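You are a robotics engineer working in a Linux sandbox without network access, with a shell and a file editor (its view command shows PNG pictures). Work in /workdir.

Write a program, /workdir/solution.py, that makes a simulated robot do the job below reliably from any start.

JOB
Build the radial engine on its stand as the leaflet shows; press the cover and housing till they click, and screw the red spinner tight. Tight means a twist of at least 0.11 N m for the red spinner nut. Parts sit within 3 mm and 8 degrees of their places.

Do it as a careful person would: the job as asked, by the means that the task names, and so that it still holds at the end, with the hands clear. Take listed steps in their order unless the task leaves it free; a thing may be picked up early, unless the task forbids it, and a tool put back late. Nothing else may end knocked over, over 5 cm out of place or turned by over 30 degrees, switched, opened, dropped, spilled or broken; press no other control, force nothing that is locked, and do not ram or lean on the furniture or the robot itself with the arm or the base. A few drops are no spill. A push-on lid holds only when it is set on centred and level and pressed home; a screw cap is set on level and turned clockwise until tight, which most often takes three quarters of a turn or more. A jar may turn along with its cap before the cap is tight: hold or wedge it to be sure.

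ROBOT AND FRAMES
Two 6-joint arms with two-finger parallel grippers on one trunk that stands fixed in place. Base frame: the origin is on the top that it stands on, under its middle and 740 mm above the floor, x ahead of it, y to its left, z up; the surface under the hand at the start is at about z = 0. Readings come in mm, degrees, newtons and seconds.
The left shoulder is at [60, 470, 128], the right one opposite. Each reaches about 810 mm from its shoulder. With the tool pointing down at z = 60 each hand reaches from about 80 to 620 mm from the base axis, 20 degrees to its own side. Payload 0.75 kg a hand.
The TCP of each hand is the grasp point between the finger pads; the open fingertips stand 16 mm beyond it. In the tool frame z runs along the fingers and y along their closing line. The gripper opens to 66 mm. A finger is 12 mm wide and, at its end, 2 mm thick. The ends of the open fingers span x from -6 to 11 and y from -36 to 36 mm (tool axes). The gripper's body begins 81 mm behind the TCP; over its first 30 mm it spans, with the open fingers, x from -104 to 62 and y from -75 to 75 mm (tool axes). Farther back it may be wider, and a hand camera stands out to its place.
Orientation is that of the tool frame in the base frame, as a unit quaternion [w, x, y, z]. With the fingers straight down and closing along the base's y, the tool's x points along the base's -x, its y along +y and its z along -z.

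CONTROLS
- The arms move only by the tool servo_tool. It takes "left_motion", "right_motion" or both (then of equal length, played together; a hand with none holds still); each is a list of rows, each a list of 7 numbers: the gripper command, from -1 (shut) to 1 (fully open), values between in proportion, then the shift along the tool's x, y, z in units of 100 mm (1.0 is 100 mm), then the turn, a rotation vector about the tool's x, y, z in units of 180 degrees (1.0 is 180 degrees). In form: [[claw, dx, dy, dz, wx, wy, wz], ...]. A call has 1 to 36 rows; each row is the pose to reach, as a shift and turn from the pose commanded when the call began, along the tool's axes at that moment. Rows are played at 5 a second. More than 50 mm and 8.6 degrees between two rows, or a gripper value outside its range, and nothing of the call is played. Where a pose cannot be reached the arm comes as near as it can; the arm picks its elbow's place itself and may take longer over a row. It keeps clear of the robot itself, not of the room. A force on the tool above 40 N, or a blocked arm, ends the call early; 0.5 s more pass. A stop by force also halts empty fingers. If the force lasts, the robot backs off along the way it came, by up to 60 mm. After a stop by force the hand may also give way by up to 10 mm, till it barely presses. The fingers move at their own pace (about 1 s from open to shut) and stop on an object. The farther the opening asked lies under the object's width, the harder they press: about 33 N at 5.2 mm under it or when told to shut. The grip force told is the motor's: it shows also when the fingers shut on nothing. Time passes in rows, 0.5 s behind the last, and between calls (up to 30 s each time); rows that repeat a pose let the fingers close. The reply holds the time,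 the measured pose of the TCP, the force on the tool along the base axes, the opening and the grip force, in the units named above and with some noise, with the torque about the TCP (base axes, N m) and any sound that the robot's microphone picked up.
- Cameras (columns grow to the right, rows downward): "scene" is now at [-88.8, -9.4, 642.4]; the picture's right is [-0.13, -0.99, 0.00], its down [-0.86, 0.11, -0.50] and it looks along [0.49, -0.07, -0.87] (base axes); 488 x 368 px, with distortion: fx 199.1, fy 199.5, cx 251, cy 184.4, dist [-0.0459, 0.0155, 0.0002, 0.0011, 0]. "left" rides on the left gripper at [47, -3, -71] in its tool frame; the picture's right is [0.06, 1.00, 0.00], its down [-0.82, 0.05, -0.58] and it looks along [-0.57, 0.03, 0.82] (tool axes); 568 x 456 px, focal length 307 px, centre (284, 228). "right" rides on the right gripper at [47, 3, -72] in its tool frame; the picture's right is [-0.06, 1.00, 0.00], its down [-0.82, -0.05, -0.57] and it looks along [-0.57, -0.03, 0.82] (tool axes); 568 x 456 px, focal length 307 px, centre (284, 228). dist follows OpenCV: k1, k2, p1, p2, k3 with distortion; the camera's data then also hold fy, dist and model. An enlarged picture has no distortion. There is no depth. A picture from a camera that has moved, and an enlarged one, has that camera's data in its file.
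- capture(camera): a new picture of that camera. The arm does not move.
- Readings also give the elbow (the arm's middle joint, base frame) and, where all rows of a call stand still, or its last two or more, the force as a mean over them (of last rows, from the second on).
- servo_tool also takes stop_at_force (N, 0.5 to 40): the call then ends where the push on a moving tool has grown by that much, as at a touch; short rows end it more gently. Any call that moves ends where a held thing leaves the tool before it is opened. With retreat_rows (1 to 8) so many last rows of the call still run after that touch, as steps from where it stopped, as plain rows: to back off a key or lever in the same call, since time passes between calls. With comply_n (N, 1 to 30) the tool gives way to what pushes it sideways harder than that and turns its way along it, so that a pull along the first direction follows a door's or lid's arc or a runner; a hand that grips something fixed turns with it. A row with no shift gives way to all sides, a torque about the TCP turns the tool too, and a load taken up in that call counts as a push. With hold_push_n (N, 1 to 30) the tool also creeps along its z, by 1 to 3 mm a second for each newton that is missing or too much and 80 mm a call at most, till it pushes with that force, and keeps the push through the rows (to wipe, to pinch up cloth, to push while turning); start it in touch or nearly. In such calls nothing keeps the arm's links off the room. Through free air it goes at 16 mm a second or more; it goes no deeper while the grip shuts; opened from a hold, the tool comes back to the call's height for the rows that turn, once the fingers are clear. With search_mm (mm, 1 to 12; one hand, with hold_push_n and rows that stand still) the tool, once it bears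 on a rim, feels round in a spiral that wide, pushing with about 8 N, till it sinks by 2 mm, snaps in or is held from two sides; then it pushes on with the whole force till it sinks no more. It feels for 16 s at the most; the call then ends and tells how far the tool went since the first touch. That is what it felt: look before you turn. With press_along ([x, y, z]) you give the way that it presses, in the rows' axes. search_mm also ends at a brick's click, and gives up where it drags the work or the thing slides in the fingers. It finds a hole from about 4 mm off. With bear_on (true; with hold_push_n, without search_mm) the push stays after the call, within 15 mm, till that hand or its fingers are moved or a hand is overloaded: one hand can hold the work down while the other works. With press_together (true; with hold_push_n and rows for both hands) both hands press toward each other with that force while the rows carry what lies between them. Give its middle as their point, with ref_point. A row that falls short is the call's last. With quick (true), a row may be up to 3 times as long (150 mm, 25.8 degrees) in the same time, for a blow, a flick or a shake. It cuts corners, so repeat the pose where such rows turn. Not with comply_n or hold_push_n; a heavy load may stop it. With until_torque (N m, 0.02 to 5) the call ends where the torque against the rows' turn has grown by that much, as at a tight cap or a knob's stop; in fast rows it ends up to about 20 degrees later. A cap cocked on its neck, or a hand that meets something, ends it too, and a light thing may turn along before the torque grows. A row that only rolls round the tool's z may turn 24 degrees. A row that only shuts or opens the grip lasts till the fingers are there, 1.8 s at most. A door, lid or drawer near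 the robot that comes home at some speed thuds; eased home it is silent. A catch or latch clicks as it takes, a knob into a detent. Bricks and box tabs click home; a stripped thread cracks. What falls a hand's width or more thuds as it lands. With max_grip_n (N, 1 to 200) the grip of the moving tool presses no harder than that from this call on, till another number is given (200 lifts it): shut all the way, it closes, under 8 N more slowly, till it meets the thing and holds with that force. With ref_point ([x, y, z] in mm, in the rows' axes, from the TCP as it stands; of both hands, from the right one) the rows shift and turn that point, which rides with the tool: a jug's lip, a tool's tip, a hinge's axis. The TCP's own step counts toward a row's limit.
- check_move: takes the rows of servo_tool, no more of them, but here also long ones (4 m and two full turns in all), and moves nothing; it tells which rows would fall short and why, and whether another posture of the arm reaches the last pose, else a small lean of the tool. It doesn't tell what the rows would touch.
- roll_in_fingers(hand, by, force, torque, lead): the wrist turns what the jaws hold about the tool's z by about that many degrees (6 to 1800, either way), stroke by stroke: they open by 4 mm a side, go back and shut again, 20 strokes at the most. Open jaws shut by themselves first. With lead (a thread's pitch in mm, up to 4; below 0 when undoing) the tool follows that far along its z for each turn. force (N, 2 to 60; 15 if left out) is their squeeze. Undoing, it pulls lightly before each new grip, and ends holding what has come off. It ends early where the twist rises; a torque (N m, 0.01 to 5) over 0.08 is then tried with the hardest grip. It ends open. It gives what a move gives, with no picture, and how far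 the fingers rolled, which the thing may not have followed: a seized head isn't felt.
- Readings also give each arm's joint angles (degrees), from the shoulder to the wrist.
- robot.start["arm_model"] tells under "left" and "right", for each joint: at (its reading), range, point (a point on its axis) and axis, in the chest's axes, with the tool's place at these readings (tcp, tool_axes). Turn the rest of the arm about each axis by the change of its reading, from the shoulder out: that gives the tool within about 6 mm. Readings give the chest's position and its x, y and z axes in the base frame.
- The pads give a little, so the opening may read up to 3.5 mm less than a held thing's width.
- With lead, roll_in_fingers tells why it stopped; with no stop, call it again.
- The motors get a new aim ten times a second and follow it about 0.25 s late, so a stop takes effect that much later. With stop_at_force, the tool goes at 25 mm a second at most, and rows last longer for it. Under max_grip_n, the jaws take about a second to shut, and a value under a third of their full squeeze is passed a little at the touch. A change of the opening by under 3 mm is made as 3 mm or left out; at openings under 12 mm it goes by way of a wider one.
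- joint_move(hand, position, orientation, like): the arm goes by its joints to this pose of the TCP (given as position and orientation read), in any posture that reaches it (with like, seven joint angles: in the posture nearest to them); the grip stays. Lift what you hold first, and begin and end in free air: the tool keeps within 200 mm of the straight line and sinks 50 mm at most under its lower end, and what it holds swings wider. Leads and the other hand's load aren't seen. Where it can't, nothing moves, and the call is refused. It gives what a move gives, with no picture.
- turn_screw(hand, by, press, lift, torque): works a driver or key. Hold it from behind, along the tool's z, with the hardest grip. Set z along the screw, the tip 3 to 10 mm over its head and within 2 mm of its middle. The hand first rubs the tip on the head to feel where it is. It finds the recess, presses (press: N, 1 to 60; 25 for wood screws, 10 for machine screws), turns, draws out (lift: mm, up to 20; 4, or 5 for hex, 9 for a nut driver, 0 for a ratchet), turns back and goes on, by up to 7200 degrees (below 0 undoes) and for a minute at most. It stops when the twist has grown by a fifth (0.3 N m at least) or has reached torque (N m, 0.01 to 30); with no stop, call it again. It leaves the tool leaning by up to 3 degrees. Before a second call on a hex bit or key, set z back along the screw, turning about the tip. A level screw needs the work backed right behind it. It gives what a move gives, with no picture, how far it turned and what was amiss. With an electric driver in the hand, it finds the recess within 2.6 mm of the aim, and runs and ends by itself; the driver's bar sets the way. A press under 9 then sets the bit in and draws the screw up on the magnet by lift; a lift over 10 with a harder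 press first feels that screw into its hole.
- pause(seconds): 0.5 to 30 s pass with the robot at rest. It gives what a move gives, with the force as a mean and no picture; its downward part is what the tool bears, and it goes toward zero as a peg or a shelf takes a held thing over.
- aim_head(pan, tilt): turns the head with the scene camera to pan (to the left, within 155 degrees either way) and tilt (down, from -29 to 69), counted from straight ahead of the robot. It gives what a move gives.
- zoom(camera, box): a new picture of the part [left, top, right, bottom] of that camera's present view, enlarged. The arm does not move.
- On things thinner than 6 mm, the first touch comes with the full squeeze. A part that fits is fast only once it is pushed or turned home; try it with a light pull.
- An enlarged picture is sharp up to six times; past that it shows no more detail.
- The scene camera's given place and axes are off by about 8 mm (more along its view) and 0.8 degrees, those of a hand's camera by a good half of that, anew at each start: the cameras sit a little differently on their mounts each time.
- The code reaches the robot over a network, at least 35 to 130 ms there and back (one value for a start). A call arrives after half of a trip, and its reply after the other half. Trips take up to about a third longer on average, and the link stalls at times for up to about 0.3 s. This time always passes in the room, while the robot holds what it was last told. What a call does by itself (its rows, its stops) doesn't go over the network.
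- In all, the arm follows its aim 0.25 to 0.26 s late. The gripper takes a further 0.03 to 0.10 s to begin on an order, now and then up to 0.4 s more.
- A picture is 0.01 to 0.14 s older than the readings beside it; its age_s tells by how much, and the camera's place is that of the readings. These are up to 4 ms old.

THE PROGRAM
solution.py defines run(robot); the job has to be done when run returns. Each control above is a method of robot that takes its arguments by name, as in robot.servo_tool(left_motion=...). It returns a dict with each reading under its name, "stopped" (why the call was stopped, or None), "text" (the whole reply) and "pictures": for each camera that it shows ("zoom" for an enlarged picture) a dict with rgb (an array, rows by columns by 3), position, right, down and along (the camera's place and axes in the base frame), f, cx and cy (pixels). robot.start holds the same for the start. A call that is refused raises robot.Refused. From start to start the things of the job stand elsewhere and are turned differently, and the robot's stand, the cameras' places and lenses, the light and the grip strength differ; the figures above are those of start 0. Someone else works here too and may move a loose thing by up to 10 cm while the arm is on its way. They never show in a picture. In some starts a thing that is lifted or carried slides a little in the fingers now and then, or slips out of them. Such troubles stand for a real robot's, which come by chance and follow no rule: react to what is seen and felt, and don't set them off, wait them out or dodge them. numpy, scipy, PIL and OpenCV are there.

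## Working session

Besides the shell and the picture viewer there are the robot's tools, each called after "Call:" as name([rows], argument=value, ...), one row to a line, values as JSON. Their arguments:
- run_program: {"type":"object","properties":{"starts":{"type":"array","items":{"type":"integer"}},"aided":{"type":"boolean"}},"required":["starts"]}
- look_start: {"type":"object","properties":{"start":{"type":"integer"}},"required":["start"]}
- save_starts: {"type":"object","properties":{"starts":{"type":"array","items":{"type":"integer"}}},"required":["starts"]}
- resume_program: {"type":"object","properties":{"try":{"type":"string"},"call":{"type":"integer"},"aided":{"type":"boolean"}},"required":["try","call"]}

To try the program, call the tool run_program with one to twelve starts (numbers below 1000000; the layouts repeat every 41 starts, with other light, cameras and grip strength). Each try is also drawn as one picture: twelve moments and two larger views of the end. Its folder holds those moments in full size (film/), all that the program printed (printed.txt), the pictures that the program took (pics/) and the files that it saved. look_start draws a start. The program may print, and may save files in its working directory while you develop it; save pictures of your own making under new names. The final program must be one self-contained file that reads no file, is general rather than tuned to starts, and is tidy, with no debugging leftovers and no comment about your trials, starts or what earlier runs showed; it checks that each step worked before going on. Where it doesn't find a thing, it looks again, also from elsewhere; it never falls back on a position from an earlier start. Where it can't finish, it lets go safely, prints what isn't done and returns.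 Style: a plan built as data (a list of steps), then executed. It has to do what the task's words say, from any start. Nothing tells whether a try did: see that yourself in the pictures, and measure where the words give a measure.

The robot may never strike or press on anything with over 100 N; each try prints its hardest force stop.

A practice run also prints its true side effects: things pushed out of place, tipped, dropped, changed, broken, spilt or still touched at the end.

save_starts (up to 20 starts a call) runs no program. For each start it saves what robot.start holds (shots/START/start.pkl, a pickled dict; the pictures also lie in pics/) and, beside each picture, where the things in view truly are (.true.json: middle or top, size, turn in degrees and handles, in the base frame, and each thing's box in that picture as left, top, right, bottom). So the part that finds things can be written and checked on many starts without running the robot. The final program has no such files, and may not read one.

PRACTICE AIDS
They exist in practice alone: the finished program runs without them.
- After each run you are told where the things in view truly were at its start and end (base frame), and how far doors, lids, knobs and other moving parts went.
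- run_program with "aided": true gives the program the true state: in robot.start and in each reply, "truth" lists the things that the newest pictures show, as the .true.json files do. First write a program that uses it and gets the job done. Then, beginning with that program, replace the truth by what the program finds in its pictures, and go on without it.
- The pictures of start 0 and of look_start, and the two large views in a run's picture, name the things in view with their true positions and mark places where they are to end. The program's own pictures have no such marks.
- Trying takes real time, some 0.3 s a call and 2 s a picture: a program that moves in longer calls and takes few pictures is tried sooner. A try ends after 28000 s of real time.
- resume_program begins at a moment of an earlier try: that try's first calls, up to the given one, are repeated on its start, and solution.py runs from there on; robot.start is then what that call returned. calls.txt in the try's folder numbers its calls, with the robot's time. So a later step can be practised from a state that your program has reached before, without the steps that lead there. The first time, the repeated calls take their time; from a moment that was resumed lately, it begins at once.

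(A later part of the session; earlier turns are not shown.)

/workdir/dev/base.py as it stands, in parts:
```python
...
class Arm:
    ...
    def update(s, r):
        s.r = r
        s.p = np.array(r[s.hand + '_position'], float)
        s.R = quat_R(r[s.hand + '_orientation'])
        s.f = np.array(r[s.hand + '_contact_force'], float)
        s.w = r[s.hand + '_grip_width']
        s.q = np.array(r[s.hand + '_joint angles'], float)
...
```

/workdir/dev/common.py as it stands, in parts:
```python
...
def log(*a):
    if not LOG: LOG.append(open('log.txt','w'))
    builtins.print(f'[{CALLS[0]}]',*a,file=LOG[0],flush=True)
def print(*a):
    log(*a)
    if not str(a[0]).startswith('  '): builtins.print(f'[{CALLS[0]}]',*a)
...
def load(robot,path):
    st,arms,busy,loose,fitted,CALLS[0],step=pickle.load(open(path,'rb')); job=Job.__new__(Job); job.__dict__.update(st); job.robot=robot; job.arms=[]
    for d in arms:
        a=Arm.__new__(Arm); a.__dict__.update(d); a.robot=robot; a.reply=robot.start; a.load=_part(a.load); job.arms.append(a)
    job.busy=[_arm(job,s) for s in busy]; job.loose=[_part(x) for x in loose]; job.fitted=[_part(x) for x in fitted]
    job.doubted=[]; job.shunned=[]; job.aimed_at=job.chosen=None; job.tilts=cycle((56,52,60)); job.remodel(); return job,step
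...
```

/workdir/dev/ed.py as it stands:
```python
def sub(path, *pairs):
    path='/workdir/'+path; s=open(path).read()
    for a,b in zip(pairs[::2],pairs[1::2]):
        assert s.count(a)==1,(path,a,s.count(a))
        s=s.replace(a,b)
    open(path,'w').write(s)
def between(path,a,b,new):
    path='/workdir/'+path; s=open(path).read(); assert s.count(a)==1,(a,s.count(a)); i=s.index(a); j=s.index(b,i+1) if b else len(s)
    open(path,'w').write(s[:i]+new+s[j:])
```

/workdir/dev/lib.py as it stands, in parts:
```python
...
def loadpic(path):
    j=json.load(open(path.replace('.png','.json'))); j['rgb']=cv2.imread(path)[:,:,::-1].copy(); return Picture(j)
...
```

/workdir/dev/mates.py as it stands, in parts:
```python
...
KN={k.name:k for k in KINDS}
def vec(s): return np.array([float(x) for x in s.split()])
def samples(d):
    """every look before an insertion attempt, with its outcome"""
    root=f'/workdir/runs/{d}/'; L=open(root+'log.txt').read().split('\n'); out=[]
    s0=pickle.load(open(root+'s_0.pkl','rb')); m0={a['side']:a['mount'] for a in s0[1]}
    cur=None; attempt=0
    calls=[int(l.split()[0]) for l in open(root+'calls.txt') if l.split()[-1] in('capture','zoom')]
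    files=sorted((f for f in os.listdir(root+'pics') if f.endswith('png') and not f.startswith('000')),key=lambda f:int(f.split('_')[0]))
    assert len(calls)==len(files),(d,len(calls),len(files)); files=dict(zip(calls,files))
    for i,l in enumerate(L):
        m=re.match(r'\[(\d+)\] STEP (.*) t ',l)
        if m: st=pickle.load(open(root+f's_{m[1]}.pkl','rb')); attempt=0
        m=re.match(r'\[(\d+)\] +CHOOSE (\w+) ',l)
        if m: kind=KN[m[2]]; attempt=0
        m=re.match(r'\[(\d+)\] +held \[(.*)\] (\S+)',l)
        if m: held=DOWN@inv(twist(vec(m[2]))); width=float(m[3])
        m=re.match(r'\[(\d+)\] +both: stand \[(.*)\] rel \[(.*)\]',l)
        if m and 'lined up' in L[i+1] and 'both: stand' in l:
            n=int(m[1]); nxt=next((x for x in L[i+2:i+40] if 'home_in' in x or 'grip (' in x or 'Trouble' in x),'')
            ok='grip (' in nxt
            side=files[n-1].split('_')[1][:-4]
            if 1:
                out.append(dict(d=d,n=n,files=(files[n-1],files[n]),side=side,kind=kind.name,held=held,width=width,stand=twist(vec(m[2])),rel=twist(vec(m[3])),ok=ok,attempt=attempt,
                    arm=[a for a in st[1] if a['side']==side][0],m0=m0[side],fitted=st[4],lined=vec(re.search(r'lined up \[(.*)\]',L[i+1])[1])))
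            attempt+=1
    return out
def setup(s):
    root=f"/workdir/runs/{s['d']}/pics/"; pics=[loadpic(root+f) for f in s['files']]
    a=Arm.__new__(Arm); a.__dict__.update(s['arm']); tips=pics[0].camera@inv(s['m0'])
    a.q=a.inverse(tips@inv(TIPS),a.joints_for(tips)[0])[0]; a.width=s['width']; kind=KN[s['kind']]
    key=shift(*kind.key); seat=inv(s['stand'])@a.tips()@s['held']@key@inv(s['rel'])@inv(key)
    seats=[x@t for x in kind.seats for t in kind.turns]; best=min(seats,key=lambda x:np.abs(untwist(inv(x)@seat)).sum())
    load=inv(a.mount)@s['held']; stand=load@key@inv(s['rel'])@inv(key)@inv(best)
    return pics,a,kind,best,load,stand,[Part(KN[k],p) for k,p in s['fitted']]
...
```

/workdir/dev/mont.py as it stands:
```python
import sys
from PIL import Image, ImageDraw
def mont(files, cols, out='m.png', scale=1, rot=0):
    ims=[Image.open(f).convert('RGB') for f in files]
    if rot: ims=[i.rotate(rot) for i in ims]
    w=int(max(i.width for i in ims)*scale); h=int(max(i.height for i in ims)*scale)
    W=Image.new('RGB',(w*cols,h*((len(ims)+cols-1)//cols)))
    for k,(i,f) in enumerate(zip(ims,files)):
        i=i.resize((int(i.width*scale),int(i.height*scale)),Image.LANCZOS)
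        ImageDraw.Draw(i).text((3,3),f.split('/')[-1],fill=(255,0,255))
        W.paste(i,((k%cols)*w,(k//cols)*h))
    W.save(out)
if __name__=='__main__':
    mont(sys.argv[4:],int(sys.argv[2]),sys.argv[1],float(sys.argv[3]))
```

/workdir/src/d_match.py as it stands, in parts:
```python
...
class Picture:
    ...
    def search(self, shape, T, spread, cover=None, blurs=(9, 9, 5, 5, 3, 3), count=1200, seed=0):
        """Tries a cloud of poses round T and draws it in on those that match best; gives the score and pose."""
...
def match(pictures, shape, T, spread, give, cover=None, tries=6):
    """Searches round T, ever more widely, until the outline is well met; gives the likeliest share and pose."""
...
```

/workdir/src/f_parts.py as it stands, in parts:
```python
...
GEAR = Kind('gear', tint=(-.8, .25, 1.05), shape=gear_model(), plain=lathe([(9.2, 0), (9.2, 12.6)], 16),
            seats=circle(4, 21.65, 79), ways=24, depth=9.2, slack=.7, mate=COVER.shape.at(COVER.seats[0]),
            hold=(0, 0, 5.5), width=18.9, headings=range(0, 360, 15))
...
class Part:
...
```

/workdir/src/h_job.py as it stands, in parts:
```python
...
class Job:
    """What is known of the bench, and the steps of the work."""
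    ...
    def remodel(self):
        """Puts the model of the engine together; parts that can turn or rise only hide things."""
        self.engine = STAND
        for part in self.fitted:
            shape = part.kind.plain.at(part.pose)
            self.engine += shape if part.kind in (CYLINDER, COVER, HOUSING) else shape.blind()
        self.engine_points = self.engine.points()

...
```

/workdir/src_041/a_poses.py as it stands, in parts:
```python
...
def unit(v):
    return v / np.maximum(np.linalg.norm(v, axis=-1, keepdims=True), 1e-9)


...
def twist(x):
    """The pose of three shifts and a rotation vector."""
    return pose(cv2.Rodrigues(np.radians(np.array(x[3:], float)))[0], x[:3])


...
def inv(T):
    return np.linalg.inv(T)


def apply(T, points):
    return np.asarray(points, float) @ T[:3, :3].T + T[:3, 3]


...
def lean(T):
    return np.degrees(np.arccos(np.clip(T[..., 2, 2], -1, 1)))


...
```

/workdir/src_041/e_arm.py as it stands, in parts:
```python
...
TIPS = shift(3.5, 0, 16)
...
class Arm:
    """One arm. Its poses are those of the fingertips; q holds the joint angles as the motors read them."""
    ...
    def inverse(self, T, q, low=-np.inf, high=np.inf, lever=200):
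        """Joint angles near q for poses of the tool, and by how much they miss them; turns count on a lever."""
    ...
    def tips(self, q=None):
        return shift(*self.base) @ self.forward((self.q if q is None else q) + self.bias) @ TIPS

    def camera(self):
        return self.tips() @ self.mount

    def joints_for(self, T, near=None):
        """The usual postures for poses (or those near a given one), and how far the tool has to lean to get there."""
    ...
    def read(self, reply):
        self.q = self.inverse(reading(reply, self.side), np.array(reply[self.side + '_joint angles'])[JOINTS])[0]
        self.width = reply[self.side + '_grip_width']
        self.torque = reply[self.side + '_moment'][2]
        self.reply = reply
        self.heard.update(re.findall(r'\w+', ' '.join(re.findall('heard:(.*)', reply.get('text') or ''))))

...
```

```bash
cd /workdir && for s in 208 211; do echo == $s; awk '/STEP start the spinner/,0' runs/042_start$s/log.txt | grep -E "STEP|SAYS|sink|push|roll|seat \[|both|YAWS|snap" | cut -c1-170 | head -44; done; grep -c snap runs/042*/log.txt
```

```text
== 208
[674] STEP start the spinner on its thread t 647.5 real 951
[697]    both: stand [380.27  11.37   0.81  -0.28  -0.16  -0.11] rel [-0.35  0.64 15.89 -0.32  0.06  0.56]
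[702]    sink [8.7] [-4.2  3.8  4.1] load z 141.1
[704]    both: stand [380.27  12.08   0.14  -0.06  -0.02   0.  ] rel [-0.15  0.09  6.14 -0.03 -0.22 -0.3 ]
[706]       YAWS {'propeller': (90.0, 127.0), 'cover': (2.0, 80.0), 'housing': (-70.0, 110.0), 'nut': (123.0, 157.0)} nut-housing 193.0
[712]    both: stand [380.29  11.67   0.32  -0.06  -0.14  -0.34] rel [-0.85 -0.09 15.78 -0.17 -0.01  1.04]
[717]    sink [8.] [-7.2 10.7  2.2] load z 141.2
[719]    both: stand [380.66  11.77   0.31  -0.21  -0.1   -0.02] rel [-0.06  0.13  6.14 -0.22 -0.17 -0.74]
[720]    servo_tool SAYS ['heard: pop']
[720]    roll (np.float64(296.4665908671549), 10) True -159.8 0.16 141.6
[721]       YAWS {'propeller': (89.0, 127.0), 'cover': (2.0, 80.0), 'housing': (-71.0, 110.0), 'nut': (-177.0, 155.0)} nut-housing 254.0
[723]    servo_tool SAYS ['heard: snap']
[727]    seat [ 0.56  0.35  6.55 -0.06  0.17  2.57]
[727] STEP screw the spinner tight t 707.8 real 1070
[734]    seat [ 0.09 -0.49  1.4   0.81 -0.24  1.7 ]
[736]    roll (np.float64(-105.04916971652794), 22) True -51.4 -0.13 127.6
[737]    roll (np.float64(-105.7147181983552), 22) True 54.3 -0.12 131.9
[738]    roll (np.float64(-105.69472288290092), 22) True 160.2 -0.11 133.8
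[742]    roll (np.float64(320.43352438484305), 12) True -159.6 0.1 137.5
[743]       YAWS {'propeller': (0.0, 127.0), 'cover': (2.0, 80.0), 'housing': (-71.0, 110.0), 'nut': (-141.0, 154.0)} nut-housing 290.0
[747]    seat [-0.13 -0.36  0.17  0.48 -0.36  3.56]
[749]    roll (np.float64(-106.60718172966749), 22) True -53.8 -0.09 132.0
[750]    roll (np.float64(-106.92364434915854), 22) True 52.8 -0.1 133.0
[751]    roll (np.float64(-107.16965379954667), 22) True 160.0 -0.15 133.3
[755]    roll (np.float64(319.9266002124659), 12) True -159.5 0.14 133.8
[756]       YAWS {'propeller': (92.0, 127.0), 'cover': (2.0, 80.0), 'housing': (-71.0, 110.0), 'nut': (-105.0, 153.0)} nut-housing 326.0
[760]    seat [-0.06 -0.18 -0.2   0.65 -0.48 -1.68]
[762]    roll (np.float64(-106.53832409543266), 22) True -54.3 -0.14 132.4
[763]    roll (np.float64(-107.15958598693211), 22) True 53.1 -0.11 132.6
[764]    roll (np.float64(-106.90626937870337), 22) True 160.0 -0.11 132.9
[768]    roll (np.float64(320.08233684085565), 12) True -159.7 0.13 135.3
[769]       YAWS {'propeller': (15.0, 127.0), 'cover': (2.0, 80.0), 'housing': (-71.0, 110.0), 'nut': (-68.0, 152.0)} nut-housing 3.0
[773]    seat [-0.04 -0.18  0.19  0.49 -0.39 -0.76]
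[775]    roll (np.float64(-106.61392267796987), 22) True -53.9 -0.13 130.4
[776]    roll (np.float64(-106.94486898534876), 22) True 52.8 -0.08 130.2
[777]    roll (np.float64(-107.24955401835679), 22) True 159.8 -0.06 129.0
[781]    roll (np.float64(319.9510207811999), 12) True -160.0 0.15 135.3
[782]       YAWS {'propeller': (-135.0, 127.0), 'cover': (2.0, 80.0), 'housing': (-71.0, 110.0), 'nut': (-32.0, 151.0)} nut-housing 39.0
[786]    seat [-0.03 -0.19 -0.14  0.52 -0.47  2.09]
[788]    roll (np.float64(-106.73901303463924), 22) True -54.3 -0.1 129.0
[789]    roll (np.float64(-107.14679196477357), 22) True 52.6 -0.11 130.6
[790]    roll (np.float64(-107.38347985676934), 22) True 160.4 -0.12 128.3
[794]    servo_tool SAYS ['stopped in row 25 (left hand): the torque grew by the amount asked; the commanded pose is now the measured one']
[794]    roll (np.float64(294.8117232568464), 12) False -122.6 -0.27 134.9
== 211
[738] STEP start the spinner on its thread t 763.2 real 1121
[759]    both: stand [381.84  32.4    0.47   0.06  -0.     0.15] rel [-0.56 -0.1  16.5   0.19 -0.02  0.04]
[762]    sink [7.4] [-9.8 13.2  0.7] load z 141.5
[764]    both: stand [382.04  32.43   0.16   0.08   0.01   0.19] rel [-0.22 -0.06  6.65 -0.16 -0.03 -0.31]
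[766]       YAWS {'propeller': (-90.0, 127.0), 'cover': (1.0, 80.0), 'housing': (-133.0, 110.0), 'nut': (10.0, 160.0)} nut-housing 143.0
[774]    both: stand [381.95  31.92   1.4   -0.18  -0.15  -0.06] rel [ 0.72  0.45 15.14  0.17 -0.75  0.52]
[777]    sink [11.8] [-8.4 11.5  1.6] load z 141.8
[779]    both: stand [382.26  32.64   0.57  -0.05   0.06   0.21] rel [-0.14 -0.04  6.34  0.04  0.13  0.3 ]
[780]    servo_tool SAYS ['heard: pop, pop']
[780]    roll (np.float64(297.62110863291923), 10) True -159.4 0.14 142.0
[781]       YAWS {'propeller': (-92.0, 127.0), 'cover': (1.0, 80.0), 'housing': (-134.0, 110.0), 'nut': (74.0, 155.0)} nut-housing 208.0
[783]    servo_tool SAYS ['heard: snap']
[787]    seat [ 0.75  1.34  5.63 -0.15 -0.01 -2.45]
[787] STEP screw the spinner tight t 822.5 real 1275
[794]    seat [-0.1  -0.88  1.44  1.31 -0.48 -1.46]
[796]    roll (np.float64(-105.38979190853233), 22) True -52.2 -0.06 135.2
[797]    roll (np.float64(-106.08651694366044), 22) True 54.2 -0.15 132.1
[798]    roll (np.float64(-105.77469546803114), 22) True 160.1 -0.1 136.5
[804]    roll (np.float64(320.19309536433934), 12) True -159.5 0.13 141.1
[805]       YAWS {'propeller': (-43.0, 128.0), 'cover': (-1.0, 80.0), 'housing': (-136.0, 110.0), 'nut': (112.0, 155.0)} nut-housing 248.0
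[809]    seat [ 1.03  0.04  0.81  0.85 -0.02  0.25]
[811]    roll (np.float64(-106.5243054769549), 22) True -53.9 -0.07 138.8
[812]    roll (np.float64(-106.94697697832798), 22) True 52.9 -0.12 138.8
[813]    roll (np.float64(-107.11181070303593), 22) True 159.9 -0.11 137.7
[819]    roll (np.float64(319.8450058039405), 12) True -159.3 0.14 137.7
[820]       YAWS {'propeller': (-44.0, 128.0), 'cover': (-2.0, 80.0), 'housing': (-137.0, 110.0), 'nut': (150.0, 154.0)} nut-housing 287.0
[824]    seat [ 1.15  0.93  0.38  0.34 -0.06  3.72]
[826]    roll (np.float64(-106.48566802748655), 22) True -53.7 -0.11 132.7
[827]    roll (np.float64(-106.85755032378447), 22) True 53.0 -0.12 133.0
[828]    roll (np.float64(-106.9765414300241), 22) True 159.9 -0.13 133.2
[832]    roll (np.float64(320.01605464023777), 12) True -159.2 0.12 135.6
[833]       YAWS {'propeller': (-151.0, 128.0), 'cover': (-2.0, 80.0), 'housing': (-137.0, 110.0), 'nut': (-169.0, 153.0)} nut-housing 328.0
[837]    seat [ 0.59  0.07  0.21  0.61 -0.33  1.02]
[839]    roll (np.float64(-106.48471611688133), 22) True -53.8 -0.11 132.3
[840]    roll (np.float64(-106.89735205950409), 22) True 53.1 -0.13 131.8
[841]    roll (np.float64(-106.86245929069321), 22) True 160.4 -0.14 131.4
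[849]    roll (np.float64(320.2497470631433), 12) True -159.5 0.14 138.3
[850]       YAWS {'propeller': (38.0, 128.0), 'cover': (-1.0, 81.0), 'housing': (-136.0, 111.0), 'nut': (-127.0, 152.0)} nut-housing 9.0
[854]    seat [-0.14 -0.2  -1.25  0.86 -0.66 -2.13]
[856]    roll (np.float64(-106.64829965640183), 22) True -54.2 -0.07 133.3
[857]    roll (np.float64(-107.08506539371204), 22) True 53.1 -0.11 133.0
[858]    roll (np.float64(-106.89745518594226), 22) True 160.0 -0.12 133.3
[862]    servo_tool SAYS ['stopped in row 27 (left hand): the torque grew by the amount asked; the commanded pose is now the measured one']
[862]    roll (np.float64(320.002150229952), 12) False -157.9 -0.12 134.0
runs/042_start174/log.txt:2
runs/042_start205/log.txt:2
runs/042_start206/log.txt:2
runs/042_start208/log.txt:3
runs/042_start211/log.txt:4
runs/042_start212/log.txt:2
runs/042_start214/log.txt:2
runs/042_start216/log.txt:2
runs/042_start218/log.txt:2
runs/042_start219/log.txt:2
runs/042_start221/log.txt:2
runs/042_start223/log.txt:2
```

```bash
cd /workdir && for x in 174:445:475 212:465:495 223:540:570; do IFS=: read s a b <<<$x; echo == $s; awk -v a=$a -v b=$b -F'[][]' '$2>=a && $2<=b' runs/042_start$s/log.txt | grep -v "true [wbr]" | cut -c1-170; done
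```

```text
== 174
[448]       see_engine stand 0.71
[448]       see_seat gear 0.78
[448]    seat [ 1.24 -0.17  1.97 -0.04 -0.38  1.86]
[448] STEP fit gear 3 t 438.5 real 633
[448]   CHOOSE gear [ 314.   -395.15    5.      0.      0.      0.03] seat 90 right grasp 120 -18
[451]       locate gear 0.88
[451]   CHOOSE gear [ 312.69 -395.63    7.86   -2.63   -1.76   -8.08] seat 90 right grasp 120 -18
[455]    home_in [-0.09  0.06  0.1   0.22  0.05 -0.11] [1.7 1.3 2.9]
[457]    grip (0,) 17.3
[459]    joint_move SAYS ['stopped (right hand): the held thing left the tool; the commanded pose is now the measured one']
[461] Trouble: the gear is not in the fingers.
[461] failed: fit gear 3
[461] STEP recover t 454.5 real 649
[464]    grip (10.0,) 9.9
== 212
[467]       locate gear 0.69
[467]   CHOOSE gear [ 352.46 -397.48    9.61   -0.61    0.     -9.36] seat 90 right grasp 45 18
[471]    home_in [ 0.17  0.53 -0.45  0.12 -0.1   0.  ] [ 1.4 -0.6  3.3]
[473]    grip (0,) 17.0
[477]       see_load gear 0.58
[477]    held [ 0.    0.11  9.   -8.31 17.53 52.98] 17.4
[478]    servo_tool SAYS ['stopped in row 1 (right hand): the held thing left the tool; the commanded pose is now the measured one']
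[478] Trouble: the right arm stopped on its way.
[478] failed: fit gear 3
[478] STEP recover t 472.5 real 655
[481]    grip (10.0,) 10.1
[495]    found all stand [365.2   15.8    0.     0.     0.     0.27]
[495]        gear [ 337. -380.    5.    0.    0.   -0.]
[495]        gear [499. -46.   5.   0.   0.   0.]
[495]        housing [ 524. -325.    5.    0.    0.    0.]
[495]        propeller [ 185. -264.    5.    0.    0.  128.]
[495]        spinner [220. 262.   5.   0.   0.  -0.]
[495]        true planet gear [504.0, -48.0, 12.0] [19.0, 18.0, 13.0] -136.0 tilt 0
[495]        true planet gear [340.0, -380.0, 12.0] [19.0, 18.0, 13.0] -177.0 tilt 0
[495] STEP fit gear 3 t 482.5 real 670
[495]   CHOOSE gear [ 337.03 -379.98    5.      0.      0.     -0.04] seat 90 right grasp 75 -18
== 223
[540]       see_engine stand 0.67
[540]       see_seat gear 0.76
[540]    seat [ 1.09 -0.22  2.03  0.14  0.62  0.68]
[540] STEP fit gear 4 t 598.0 real 783
[540]   CHOOSE gear [ 534. -378.    5.    0.    0.    0.] seat 90 right grasp 30 -18
[545]       locate gear 0.65
[545]   CHOOSE gear [ 539.61 -377.56    3.85    1.28    5.42    4.78] seat 90 right grasp 30 -18
[549]    home_in [ 0.18  0.08 -0.05  0.1  -0.17 -0.11] [2.1 1.1 3.2]
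[551]    grip (0,) 17.0
[553]    joint_move SAYS ['stopped (right hand): the held thing left the tool; the commanded pose is now the measured one']
[555] Trouble: the gear is not in the fingers.
[555] failed: fit gear 4
[555] STEP recover t 617.2 real 804
[558]    grip (10.0,) 10.1
```

```bash
cd /workdir && cat > dev/held.py <<'EOF'
import re,sys,glob,numpy as np
np.set_printoptions(precision=1,suppress=True,linewidth=200)
R={}
for d in sorted(glob.glob('/workdir/runs/04[0-9]_*')):
    if len(sys.argv)>1 and sys.argv[1] not in d: continue
    L=open(d+'/log.txt').read().split('\n')
    for i,l in enumerate(L):
        m=re.match(r'\[(\d+)\] +CHOOSE (\w+) \[(.*)\] seat \S+ (\w+) grasp (\d+) (-?\d+)',l)
        if m: c=m
        if 'grip (0,)' in l and 'home_in' in L[i-1]+L[i-2] and 'CHOOSE' in L[i-2]+L[i-3]:
            h=next((re.search(r'held \[(.*)\]',x) for x in L[i+1:i+4] if 'held [' in x),None)
            lost=any('left the tool' in x for x in L[i+1:i+12])
            R.setdefault(c[2],[]).append((d[-12:],c[1],np.array(c[3].split(),float),c[4],int(c[6]),np.array(h[1].split(),float) if h else np.full(6,np.nan),lost,float(l.split()[-1])))
for k,v in R.items():
    H=np.array([x[5] for x in v]); print(k,len(v),'z',np.nanpercentile(H[:,2],[0,5,25,50,75,95,100]),'xy',np.nanpercentile(np.hypot(H[:,0],H[:,1]),[50,95,100]))
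for x in R['gear']:
    if x[6] or x[5][2]>7.5: print(x)
EOF
python3 dev/held.py
```

```text
cylinder 265 z [0.3 2.8 4.  4.5 5.1 5.7 9.3] xy [3.2 5.1 6.4]
cover 36 z [12.  12.3 12.9 13.5 13.9 14.3 15.9] xy [0.6 1.7 1.8]
gear 152 z [-0.1  2.6  4.5  5.3  6.   7.1  9. ] xy [0.8 2.3 3. ]
housing 36 z [30.3 31.1 32.  32.3 32.7 34.1 36.5] xy [0.5 2.1 2.5]
propeller 36 z [ 3.2  3.4  4.6  5.2  7.2 10.  10.9] xy [0.9 2.  2.1]
spinner 42 z [0.1 0.9 1.8 2.5 3.1 4.7 6.1] xy [4.2 5.2 5.5]
('040_start124', '574', array([ 412.5, -427.8,   -1. ,    0.4,    0.9,    2.8]), 'right', -18, array([  0.8,  -1.4,   8.3,  18.9, -11.4, 115.5]), False, 17.1)
('041_start170', '491', array([ 312.2, -305.4,    7.5,    0.7,   -0.8,   -3.7]), 'right', -10, array([-0. , -0.5,  5.5,  6.7, -9.7, 79.2]), True, 17.1)
('041_start170', '661', array([ 461. , -420.7,    7.6,   32.4,   -1.3,    3.8]), 'right', 18, array([ 0.5,  0.3,  8.7, -7. , 16.7, 40.8]), False, 17.1)
('041_start176', '391', array([ 423.8, -420.8,    6.9,   20.4,   -0.3,    1.6]), 'right', -10, array([-1.8, -1.1,  8.4,  3.1, -9.4, 32. ]), False, 17.1)
('042_start174', '451', array([ 312.7, -395.6,    7.9,   -2.6,   -1.8,   -8.1]), 'right', -18, array([nan, nan, nan, nan, nan, nan]), True, 17.3)
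('042_start212', '467', array([ 352.5, -397.5,    9.6,   -0.6,    0. ,   -9.4]), 'right', 18, array([ 0. ,  0.1,  9. , -8.3, 17.5, 53. ]), True, 17.0)
('042_start223', '545', array([ 539.6, -377.6,    3.9,    1.3,    5.4,    4.8]), 'right', -18, array([nan, nan, nan, nan, nan, nan]), True, 17.0)
```

```bash
cd /workdir && cat >> dev/held.py <<'EOF'
for k,v in R.items():
    z=np.array([x[2][2] for x in v]); h=np.array([x[5][2] for x in v]); ok=np.isfinite(h)&(np.array([np.hypot(*x[2][3:5]) for x in v])<4)
    b=[-9,0,2,4,5,6,7,8,9,20]
    print(k,' '.join(f'{a}:{np.mean(h[ok&(z>=a)&(z<c)]):.1f}±{np.std(h[ok&(z>=a)&(z<c)]):.1f}({(ok&(z>=a)&(z<c)).sum()})' for a,c in zip(b,b[1:]) if (ok&(z>=a)&(z<c)).any()))
for x in R['gear']:
    if x[5][2]<3 or x[5][2]>6.8: print(x)
EOF
python3 dev/held.py | tail -32; rm -f m.png; python3 dev/mont.py m.png 1 1 runs/042_start212/d0467.jpg runs/042_start212/d0477.jpg runs/042_start174/d0451.jpg runs/042_start223/d0545.jpg
```

```text
('041_start176', '391', array([ 423.8, -420.8,    6.9,   20.4,   -0.3,    1.6]), 'right', -10, array([-1.8, -1.1,  8.4,  3.1, -9.4, 32. ]), False, 17.1)
('042_start174', '451', array([ 312.7, -395.6,    7.9,   -2.6,   -1.8,   -8.1]), 'right', -18, array([nan, nan, nan, nan, nan, nan]), True, 17.3)
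('042_start212', '467', array([ 352.5, -397.5,    9.6,   -0.6,    0. ,   -9.4]), 'right', 18, array([ 0. ,  0.1,  9. , -8.3, 17.5, 53. ]), True, 17.0)
('042_start223', '545', array([ 539.6, -377.6,    3.9,    1.3,    5.4,    4.8]), 'right', -18, array([nan, nan, nan, nan, nan, nan]), True, 17.0)
cylinder -9:5.8±0.6(2) 0:4.9±0.6(3) 2:3.9±0.8(21) 4:4.2±1.2(40) 5:4.4±0.7(77) 6:4.7±0.7(61) 7:4.7±0.8(18) 8:5.1±0.3(3)
cover 2:13.6±0.0(1) 4:13.6±0.2(3) 5:13.2±0.8(20) 6:13.6±0.4(11) 7:15.9±0.0(1)
gear -9:8.3±0.0(1) 0:5.8±0.9(4) 2:5.1±1.4(5) 4:3.8±1.7(3) 5:4.2±0.7(6) 6:5.0±0.7(17) 7:4.9±1.3(39) 8:6.0±0.6(21) 9:6.2±1.0(19)
housing 2:32.4±0.2(2) 4:36.5±0.0(1) 5:31.9±0.8(7) 6:32.9±1.3(9) 7:32.1±0.3(2) 8:32.5±0.5(4) 9:32.6±0.1(2)
propeller 2:7.3±0.2(3) 5:3.8±0.5(7) 6:4.8±0.6(7) 7:4.9±0.4(7)
spinner -9:6.1±0.0(1) 0:4.9±0.3(3) 2:4.6±0.0(1) 4:1.6±0.3(3) 5:2.2±0.8(21) 6:2.2±0.8(8) 7:3.1±0.0(1)
('040_start124', '574', array([ 412.5, -427.8,   -1. ,    0.4,    0.9,    2.8]), 'right', -18, array([  0.8,  -1.4,   8.3,  18.9, -11.4, 115.5]), False, 17.1)
('040_start125', '597', array([495.5, -90.8,   5.5,  -2.7,   2.4,   1.9]), 'right', -18, array([ -0.7,  -1.1,   2.9,   8.8, -18.8,  53.4]), False, 16.9)
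('040_start126', '518', array([484.4,  50.5,   7.5,  -0.1,  -0.2, -11. ]), 'left', 0, array([   0.5,    0.5,    2.3,   -0.1,    0.7, -138.8]), False, 17.7)
('040_start127', '336', array([ 344.6, -400.9,    8.7,    0.2,   -0.2,  -11. ]), 'right', -10, array([ 0.2,  0.5,  6.9,  5.9, -8.9, 71. ]), False, 17.6)
('040_start132', '364', array([ 364.2, -398.3,   10.8,    0.3,   -0.2,  -12.2]), 'right', -10, array([-0.3, -0.7,  7.1,  5.8, -8.3, 72.5]), False, 17.4)
('040_start140', '934', array([ 312.1, -261. ,    4.9,    0.5,    0.4,    0.3]), 'right', -18, array([  0.3,  -0.5,   2.2,  19.1, -10.7, 118.1]), False, 17.6)
('041_start167', '466', array([478.5,  35.7,   7.1,   0.5,   0.5, -10.8]), 'left', 0, array([  -0.3,   -0.4,   -0.1,    0.3,   -0.5, -138.9]), False, 17.8)
('041_start170', '661', array([ 461. , -420.7,    7.6,   32.4,   -1.3,    3.8]), 'right', 18, array([ 0.5,  0.3,  8.7, -7. , 16.7, 40.8]), False, 17.1)
('041_start174', '637', array([ 527.9, -253.9,    1.7,    0.7,    7.9,    4.2]), 'right', -18, array([  1.4,  -0.3,   2. ,  -2.1, -27.6,  -5. ]), False, 17.6)
('041_start176', '391', array([ 423.8, -420.8,    6.9,   20.4,   -0.3,    1.6]), 'right', -10, array([-1.8, -1.1,  8.4,  3.1, -9.4, 32. ]), False, 17.1)
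('041_start176', '423', array([ 425.8, -382.4,    8.7,   -0.2,   -0.2,    2.8]), 'right', -10, array([-0.2, -0.2,  6.8,  3.5, -9.7, 42.5]), False, 17.5)
('042_start206', '385', array([ 365.9, -422.6,    8.3,   -0.6,    0.1,   11.6]), 'right', -10, array([-1.9, -1.4,  7.2, -0.8, -8. , 31.9]), False, 17.4)
('042_start206', '499', array([ 407. , -438. ,    0.6,    0.4,    0.4,    2.9]), 'right', -18, array([  0.4,  -1.1,   7.3,  18.6, -11.1, 115. ]), False, 17.2)
('042_start208', '430', array([ 330.4, -402.4,    9.6,    0. ,    0.3,   -7.3]), 'right', -10, array([-0.3, -0.9,  7.4,  7. , -8.2, 82. ]), False, 17.1)
('042_start208', '500', array([ 533.9, -375.9,    0.3,   -1.6,    5.2,    2.4]), 'right', -18, array([ -1.3,  -0.9,   0.9,   7.3, -23. ,  33.4]), False, 17.1)
('042_start208', '540', array([489.6,  49.8,   7.4,  -0.2,   0.6, -10.5]), 'left', 0, array([   0.3,    0.2,    3. ,    0.5,    0.8, -139.8]), False, 17.5)
('042_start212', '432', array([ 369.1, -343.3,    6.6,    4.4,   10.4,    8.6]), 'right', -10, array([-2. ,  0.4,  2.5,  0.1,  1.2, -9.2]), False, 17.6)
('042_start212', '467', array([ 352.5, -397.5,    9.6,   -0.6,    0. ,   -9.4]), 'right', 18, array([ 0. ,  0.1,  9. , -8.3, 17.5, 53. ]), True, 17.0)
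('042_start212', '532', array([499.9, -46.2,   7.2,  -1.6,   1.1,   1.5]), 'right', -18, array([ -0.6,  -1.6,   2.3,  17.8, -18.9,  77.7]), False, 16.8)
('042_start214', '369', array([ 370.4, -394.9,   11.3,   -0. ,   -0.2,  -12.1]), 'right', -10, array([-0.2, -0.6,  7.2,  5.8, -8.5, 72.5]), False, 17.4)
('042_start221', '451', array([ 524.1, -273.3,    7.3,   -4.1,   14.5,  -12.5]), 'right', -18, array([ -0.4,  -0.6,   2.7,  11.9, -18. ,  58.9]), False, 17.7)
('042_start223', '462', array([ 540.6, -276.6,    3.4,    2.5,    0.9,    5.7]), 'right', -18, array([  0.3,  -0.6,   2.4,  -4.2, -25.7,  -4.8]), False, 17.6)
```

View /workdir/m.png

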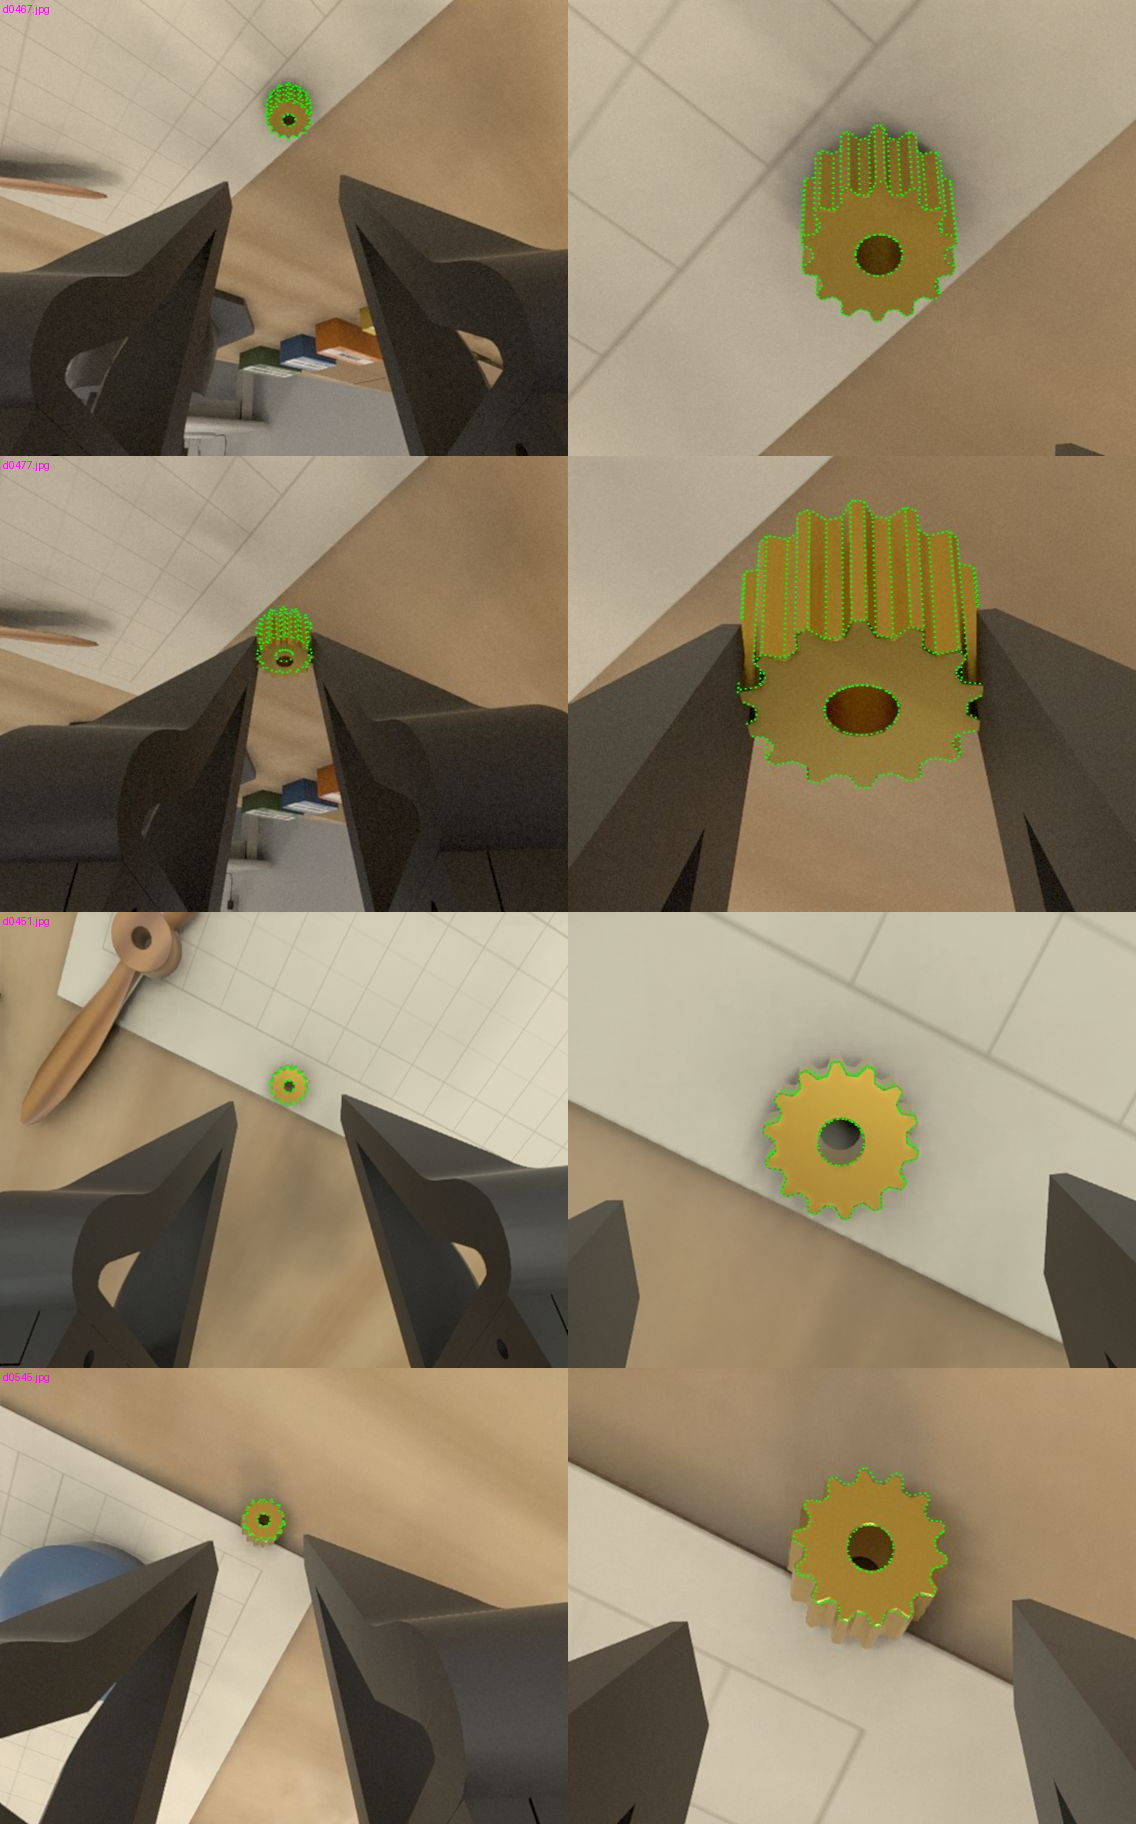

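```bash
cd /workdir && cat > dev/seats.py <<'EOF'
src=open('/workdir/dev/mates.py').read().split("if __name__")[0]; exec(src)
def looks(d):
    root=f'/workdir/runs/{d}/'; L=open(root+'log.txt').read().split('\n'); out=[]
    s0=pickle.load(open(root+'s_0.pkl','rb')); m0={a['side']:a['mount'] for a in s0[1]}
    calls=[int(l.split()[0]) for l in open(root+'calls.txt') if l.split()[-1] in('capture','zoom')]
    files=sorted((f for f in os.listdir(root+'pics') if f.endswith('png') and not f.startswith('000')),key=lambda f:int(f.split('_')[0])); files=dict(zip(calls,files))
    for i,l in enumerate(L[:-1]):
        m=re.match(r'\[(\d+)\] +seat \[(.*)\]',l); m2=re.match(r'\[(\d+)\] STEP (.*) t ',L[i+1])
        if m and m2 and 'Trouble' not in L[i+1]:
            n=int(m[1]); st=pickle.load(open(root+f's_{n}.pkl','rb')); side=files[n-1].split('_')[1][:-4]
            if not st[4] or L[i-1].split()[-2]!=st[4][-1][0]: continue
            out.append(dict(d=d,n=n,files=(files[n-1],files[n]),side=side,kind=st[4][-1][0],seat=st[4][-1][1],fitted=st[4][:-1],stand=st[0]['stand'],arm=[a for a in st[1] if a['side']==side][0],m0=m0[side],off=twist(vec(m[2]))))
    return out
def arm_of(s):
    a=Arm.__new__(Arm); a.__dict__.update(s['arm']); return a
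if __name__=='__main__':
    S=[s for d in sorted(os.listdir('/workdir/runs')) if d[:3] in sys.argv[1:] for s in looks(d)]; pickle.dump(S,open('/workdir/dev/seats.pkl','wb'))
    for k in KN.values():
        rows=[]
        for s in S:
            if s['kind']!=k.name: continue
            cam=(inv(s['stand']@s['seat'])@arm_of(s).camera())[:3,3]-k.middle; e=apply(s['off'],k.middle)-k.middle; u=unit(cam[:2])
            rows.append([e[:2]@u,e[0]*-u[1]+e[1]*u[0],e[2],np.hypot(*cam[:2]),cam[2]])
        r=np.array(rows); print(k.name,len(r),'toward camera, across, z, cam out, cam up',np.median(r,0),'sd',1.48*np.median(np.abs(r-np.median(r,0)),0),'scale %.2f%%'%(100*np.median(r[:,0]/r[:,3])))
        if k is GEAR:
            for a,b in ((0,20),(20,40),(40,60),(60,200)):
                q=r[(r[:,3]>a)&(r[:,3]<=b)]
                if len(q): print('    ',a,len(q),np.median(q,0))
EOF
OMP_NUM_THREADS=1 python3 dev/seats.py 041 042; grep -h "true planet gear" runs/04*/log.txt | awk '{print $7}' | sort | uniq -c; python3 - <<'EOF'
import json,glob
for f in sorted(glob.glob('/workdir/runs/04*/pan*.json')):
    for t in json.load(open(f))['truth'] or []:
        if 'gear' in t['name'] and t['centre'][2]>60: print(t['name'],t['centre'],t['size'])
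EOF
```

```text
cylinder 168 toward camera, across, z, cam out, cam up [  0.06  -0.02   0.15  50.09 126.84] sd [ 0.26  0.24  0.39 14.99 13.96] scale 0.11%
cover 24 toward camera, across, z, cam out, cam up [  0.23  -0.17   1.35  62.25 123.97] sd [0.37 0.3  0.17 7.29 3.84] scale 0.36%
gear 96 toward camera, across, z, cam out, cam up [  0.5   -0.16   1.29  25.29 140.65] sd [ 0.56  0.41  0.57 13.72  9.11] scale 1.61%
     0 30 [ -0.07  -0.05   0.91  10.76 143.16]
     20 42 [  0.55  -0.3    1.34  25.83 141.86]
     40 3 [  0.85  -0.28   1.47  42.05 134.91]
     60 21 [  1.32  -0.08   1.42  73.32 112.22]
housing 24 toward camera, across, z, cam out, cam up [  0.17  -0.08   1.82  19.78 146.62] sd [0.28 0.27 0.18 3.74 7.74] scale 0.85%
propeller 24 toward camera, across, z, cam out, cam up [  0.2   -0.46   0.01   8.82 142.84] sd [0.31 0.15 0.37 4.8  6.67] scale 1.76%
spinner 23 toward camera, across, z, cam out, cam up [  0.04  -0.01   5.62  38.82 130.04] sd [0.06 0.05 0.4  4.57 5.18] scale 0.09%
      2 10.0]
     91 12.0]
      9 7.0]
      2 9.0]
planet gear [393.0, 17.0, 85.0] [19.0, 18.0, 13.0]
planet gear [350.0, 16.0, 85.0] [19.0, 18.0, 13.0]
planet gear [372.0, -5.0, 85.0] [19.0, 18.0, 13.0]
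planet gear [393.0, 17.0, 85.0] [19.0, 18.0, 13.0]
planet gear [350.0, 16.0, 85.0] [19.0, 18.0, 13.0]
planet gear [372.0, -5.0, 85.0] [19.0, 18.0, 13.0]
planet gear [371.0, 37.0, 85.0] [19.0, 18.0, 13.0]
planet gear [371.0, -6.0, 85.0] [19.0, 18.0, 13.0]
planet gear [350.0, 15.0, 85.0] [19.0, 18.0, 13.0]
planet gear [349.0, 14.0, 85.0] [19.0, 18.0, 13.0]
planet gear [370.0, 35.0, 85.0] [19.0, 18.0, 13.0]
planet gear [371.0, -7.0, 85.0] [19.0, 18.0, 13.0]
planet gear [371.0, -6.0, 85.0] [19.0, 18.0, 13.0]
planet gear [349.0, 15.0, 85.0] [19.0, 18.0, 13.0]
planet gear [349.0, 16.0, 85.0] [19.0, 18.0, 13.0]
planet gear [371.0, -6.0, 85.0] [19.0, 18.0, 13.0]
planet gear [371.0, 37.0, 85.0] [19.0, 18.0, 13.0]
planet gear [371.0, -6.0, 85.0] [19.0, 18.0, 13.0]
planet gear [349.0, 15.0, 85.0] [19.0, 18.0, 13.0]
planet gear [370.0, 1.0, 85.0] [19.0, 18.0, 13.0]
planet gear [346.0, 21.0, 85.0] [19.0, 18.0, 13.0]
planet gear [370.0, 1.0, 85.0] [19.0, 18.0, 13.0]
planet gear [389.0, 24.0, 85.0] [19.0, 18.0, 13.0]
planet gear [346.0, 21.0, 85.0] [19.0, 18.0, 13.0]
```

```bash
cd /workdir && cat > /tmp/e.py <<'EOF'
exec(open('/workdir/dev/ed.py').read())
f='src/c_models.py' if 'def cylinder_model' in open('/workdir/src/c_models.py').read() else 'src/b_shapes.py'
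print(f)
EOF
python3 /tmp/e.py; grep -n "cog(" src/*.py; cat > dev/locs.py <<'EOF'
src=open('/workdir/dev/mates.py').read().split("if __name__")[0]; exec(src)
def locates(d):
    root=f'/workdir/runs/{d}/'; L=open(root+'log.txt').read().split('\n'); out=[]
    s0=pickle.load(open(root+'s_0.pkl','rb')); m0={a['side']:a['mount'] for a in s0[1]}
    calls=[int(l.split()[0]) for l in open(root+'calls.txt') if l.split()[-1] in('capture','zoom')]
    files=sorted((f for f in os.listdir(root+'pics') if f.endswith('png') and not f.startswith('000')),key=lambda f:int(f.split('_')[0])); files=dict(zip(calls,files))
    truth=json.load(open(sorted(glob.glob(root+'pan*.json'))[0]))['truth']
    for i,l in enumerate(L[:-1]):
        m=re.match(r'\[(\d+)\] STEP (.*) t ',l)
        if m: st=pickle.load(open(root+f's_{m[1]}.pkl','rb'))
        m=re.match(r'\[(\d+)\] +CHOOSE (\w+) \[(.*)\] seat',l)
        if m: prior=twist(vec(m[3]))
        m=re.match(r'\[(\d+)\] +locate (\w+) (\S+)',l); m2=re.match(r'\[(\d+)\] +CHOOSE (\w+) \[(.*)\] seat',L[i+1])
        if m and m2:
            n=int(m[1]); side=files[n-1].split('_')[1][:-4]; got=twist(vec(m2[3]))
            t=min(truth,key=lambda t:np.hypot(*(got[:2,3]-st[0]['stand'][:2,3]+[370.3,15.1]-t['centre'][:2])))
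            out.append(dict(d=d,n=n,files=(files[n-1],files[n]),side=side,kind=m[2],prior=prior,got=got,share=float(m[3]),fitted=st[4],stand=st[0]['stand'],arm=[a for a in st[1] if a['side']==side][0],m0=m0[side],true=t))
    return out
def replay(s):
    root=f"/workdir/runs/{s['d']}/pics/"; pics=[loadpic(root+f) for f in s['files']]
    a=Arm.__new__(Arm); a.__dict__.update(s['arm']); tips=pics[0].camera@inv(s['m0'])
    a.q=a.inverse(tips@inv(TIPS),a.joints_for(tips)[0])[0]; kind=KN[s['kind']]; a.width=kind.width+18; a.look=lambda *x:pics
    j=Job.__new__(Job); j.fitted=[Part(KN[k],p) for k,p in s['fitted']]; j.remodel(); j.stand=s['stand']; j.doubted=[]; j.travel=lambda *x:None
    return j,a,pics,Part(kind,s['prior'])
if __name__=='__main__':
    S=[s for d in sorted(os.listdir('/workdir/runs')) if d[:3] in sys.argv[1:] for s in locates(d)]; pickle.dump(S,open('/workdir/dev/locs.pkl','wb'))
    for k in KN:
        e=np.array([abs(lean(s['got'])-s['true']['tilt']) for s in S if s['kind']==k]); print(k,len(e),np.percentile(e,[50,75,90,95,100]))
    print([(s['d'][-3:],s['n'],s['kind'],int(lean(s['got'])),s['true']['tilt'],s['share']) for s in S if abs(lean(s['got'])-s['true']['tilt'])>4])
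EOF
OMP_NUM_THREADS=1 python3 dev/locs.py 040 041 042
```

```text
src/c_models.py
src/b_shapes.py:89:def cog(n, root, tip, wide, narrow, z0, z1):
src/c_models.py:29:    sun = cog(16, 9.62, 11.17, 1.28, .55, 10.8, 24.65).at(turn('z', 7.3))
src/c_models.py:34:    return cog(14, 7.93, 9.45, 1.16, .51, 0, 12.7) + lathe([(2.85, 12.7), (2.85, 12.72)], 20)
cylinder 296 [0.3  0.48 0.66 0.88 9.76]
cover 38 [0.2  0.26 0.31 0.42 0.49]
gear 177 [ 0.84  3.95 10.45 19.28 27.89]
housing 36 [0.24 0.33 0.42 0.46 0.55]
propeller 45 [0.64 1.02 1.35 1.42 1.52]
spinner 46 [0.37 0.42 0.57 0.64 0.81]
[('123', 463, 'gear', 6, 0, 0.84), ('126', 424, 'gear', 23, 0, 0.65), ('126', 427, 'gear', 20, 0, 0.89), ('131', 505, 'gear', 5, 0, 0.79), ('131', 508, 'gear', 6, 0, 0.93), ('132', 472, 'gear', 4, 0, 0.83), ('137', 442, 'gear', 6, 0, 0.85), ('139', 464, 'gear', 17, 0, 0.86), ('139', 467, 'gear', 18, 0, 0.88), ('140', 853, 'gear', 4, 0, 0.83), ('139', 481, 'gear', 20, 0, 0.64), ('139', 484, 'gear', 20, 0, 0.76), ('140', 141, 'cylinder', 0, 6, 0.74), ('167', 354, 'gear', 5, 0, 0.9), ('170', 522, 'gear', 27, 0, 0.78), ('170', 526, 'gear', 27, 0, 0.92), ('171', 506, 'gear', 6, 0, 0.82), ('174', 637, 'gear', 7, 0, 0.72), ('176', 457, 'gear', 4, 0, 0.75), ('176', 508, 'gear', 7, 0, 0.83), ('182', 354, 'gear', 10, 0, 0.91), ('182', 357, 'gear', 17, 0, 0.96), ('182', 424, 'gear', 5, 0, 0.81), ('182', 456, 'gear', 22, 0, 0.69), ('182', 459, 'gear', 22, 0, 0.88), ('174', 514, 'gear', 4, 0, 0.82), ('205', 515, 'gear', 5, 0, 0.94), ('206', 455, 'gear', 5, 0, 0.92), ('208', 257, 'cylinder', 0, 10, 0.77), ('208', 500, 'gear', 5, 24, 0.64), ('212', 384, 'gear', 10, 0, 0.89), ('212', 426, 'gear', 9, 0, 0.86), ('212', 432, 'gear', 11, 0, 0.9), ('212', 498, 'gear', 4, 0, 0.92), ('214', 476, 'gear', 4, 0, 0.94), ('216',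 415, 'gear', 5, 0, 0.94), ('218', 387, 'gear', 7, 0, 0.82), ('219', 430, 'gear', 6, 0, 0.86), ('219', 500, 'gear', 4, 0, 0.96), ('221', 447, 'gear', 16, 21, 0.87), ('221', 451, 'gear', 15, 21, 0.92), ('223', 389, 'gear', 11, 0, 0.82), ('223', 462, 'gear', 2, 21, 0.68), ('223', 545, 'gear', 5, 22, 0.65), ('223', 575, 'gear', 1, 22, 1.0)]
```

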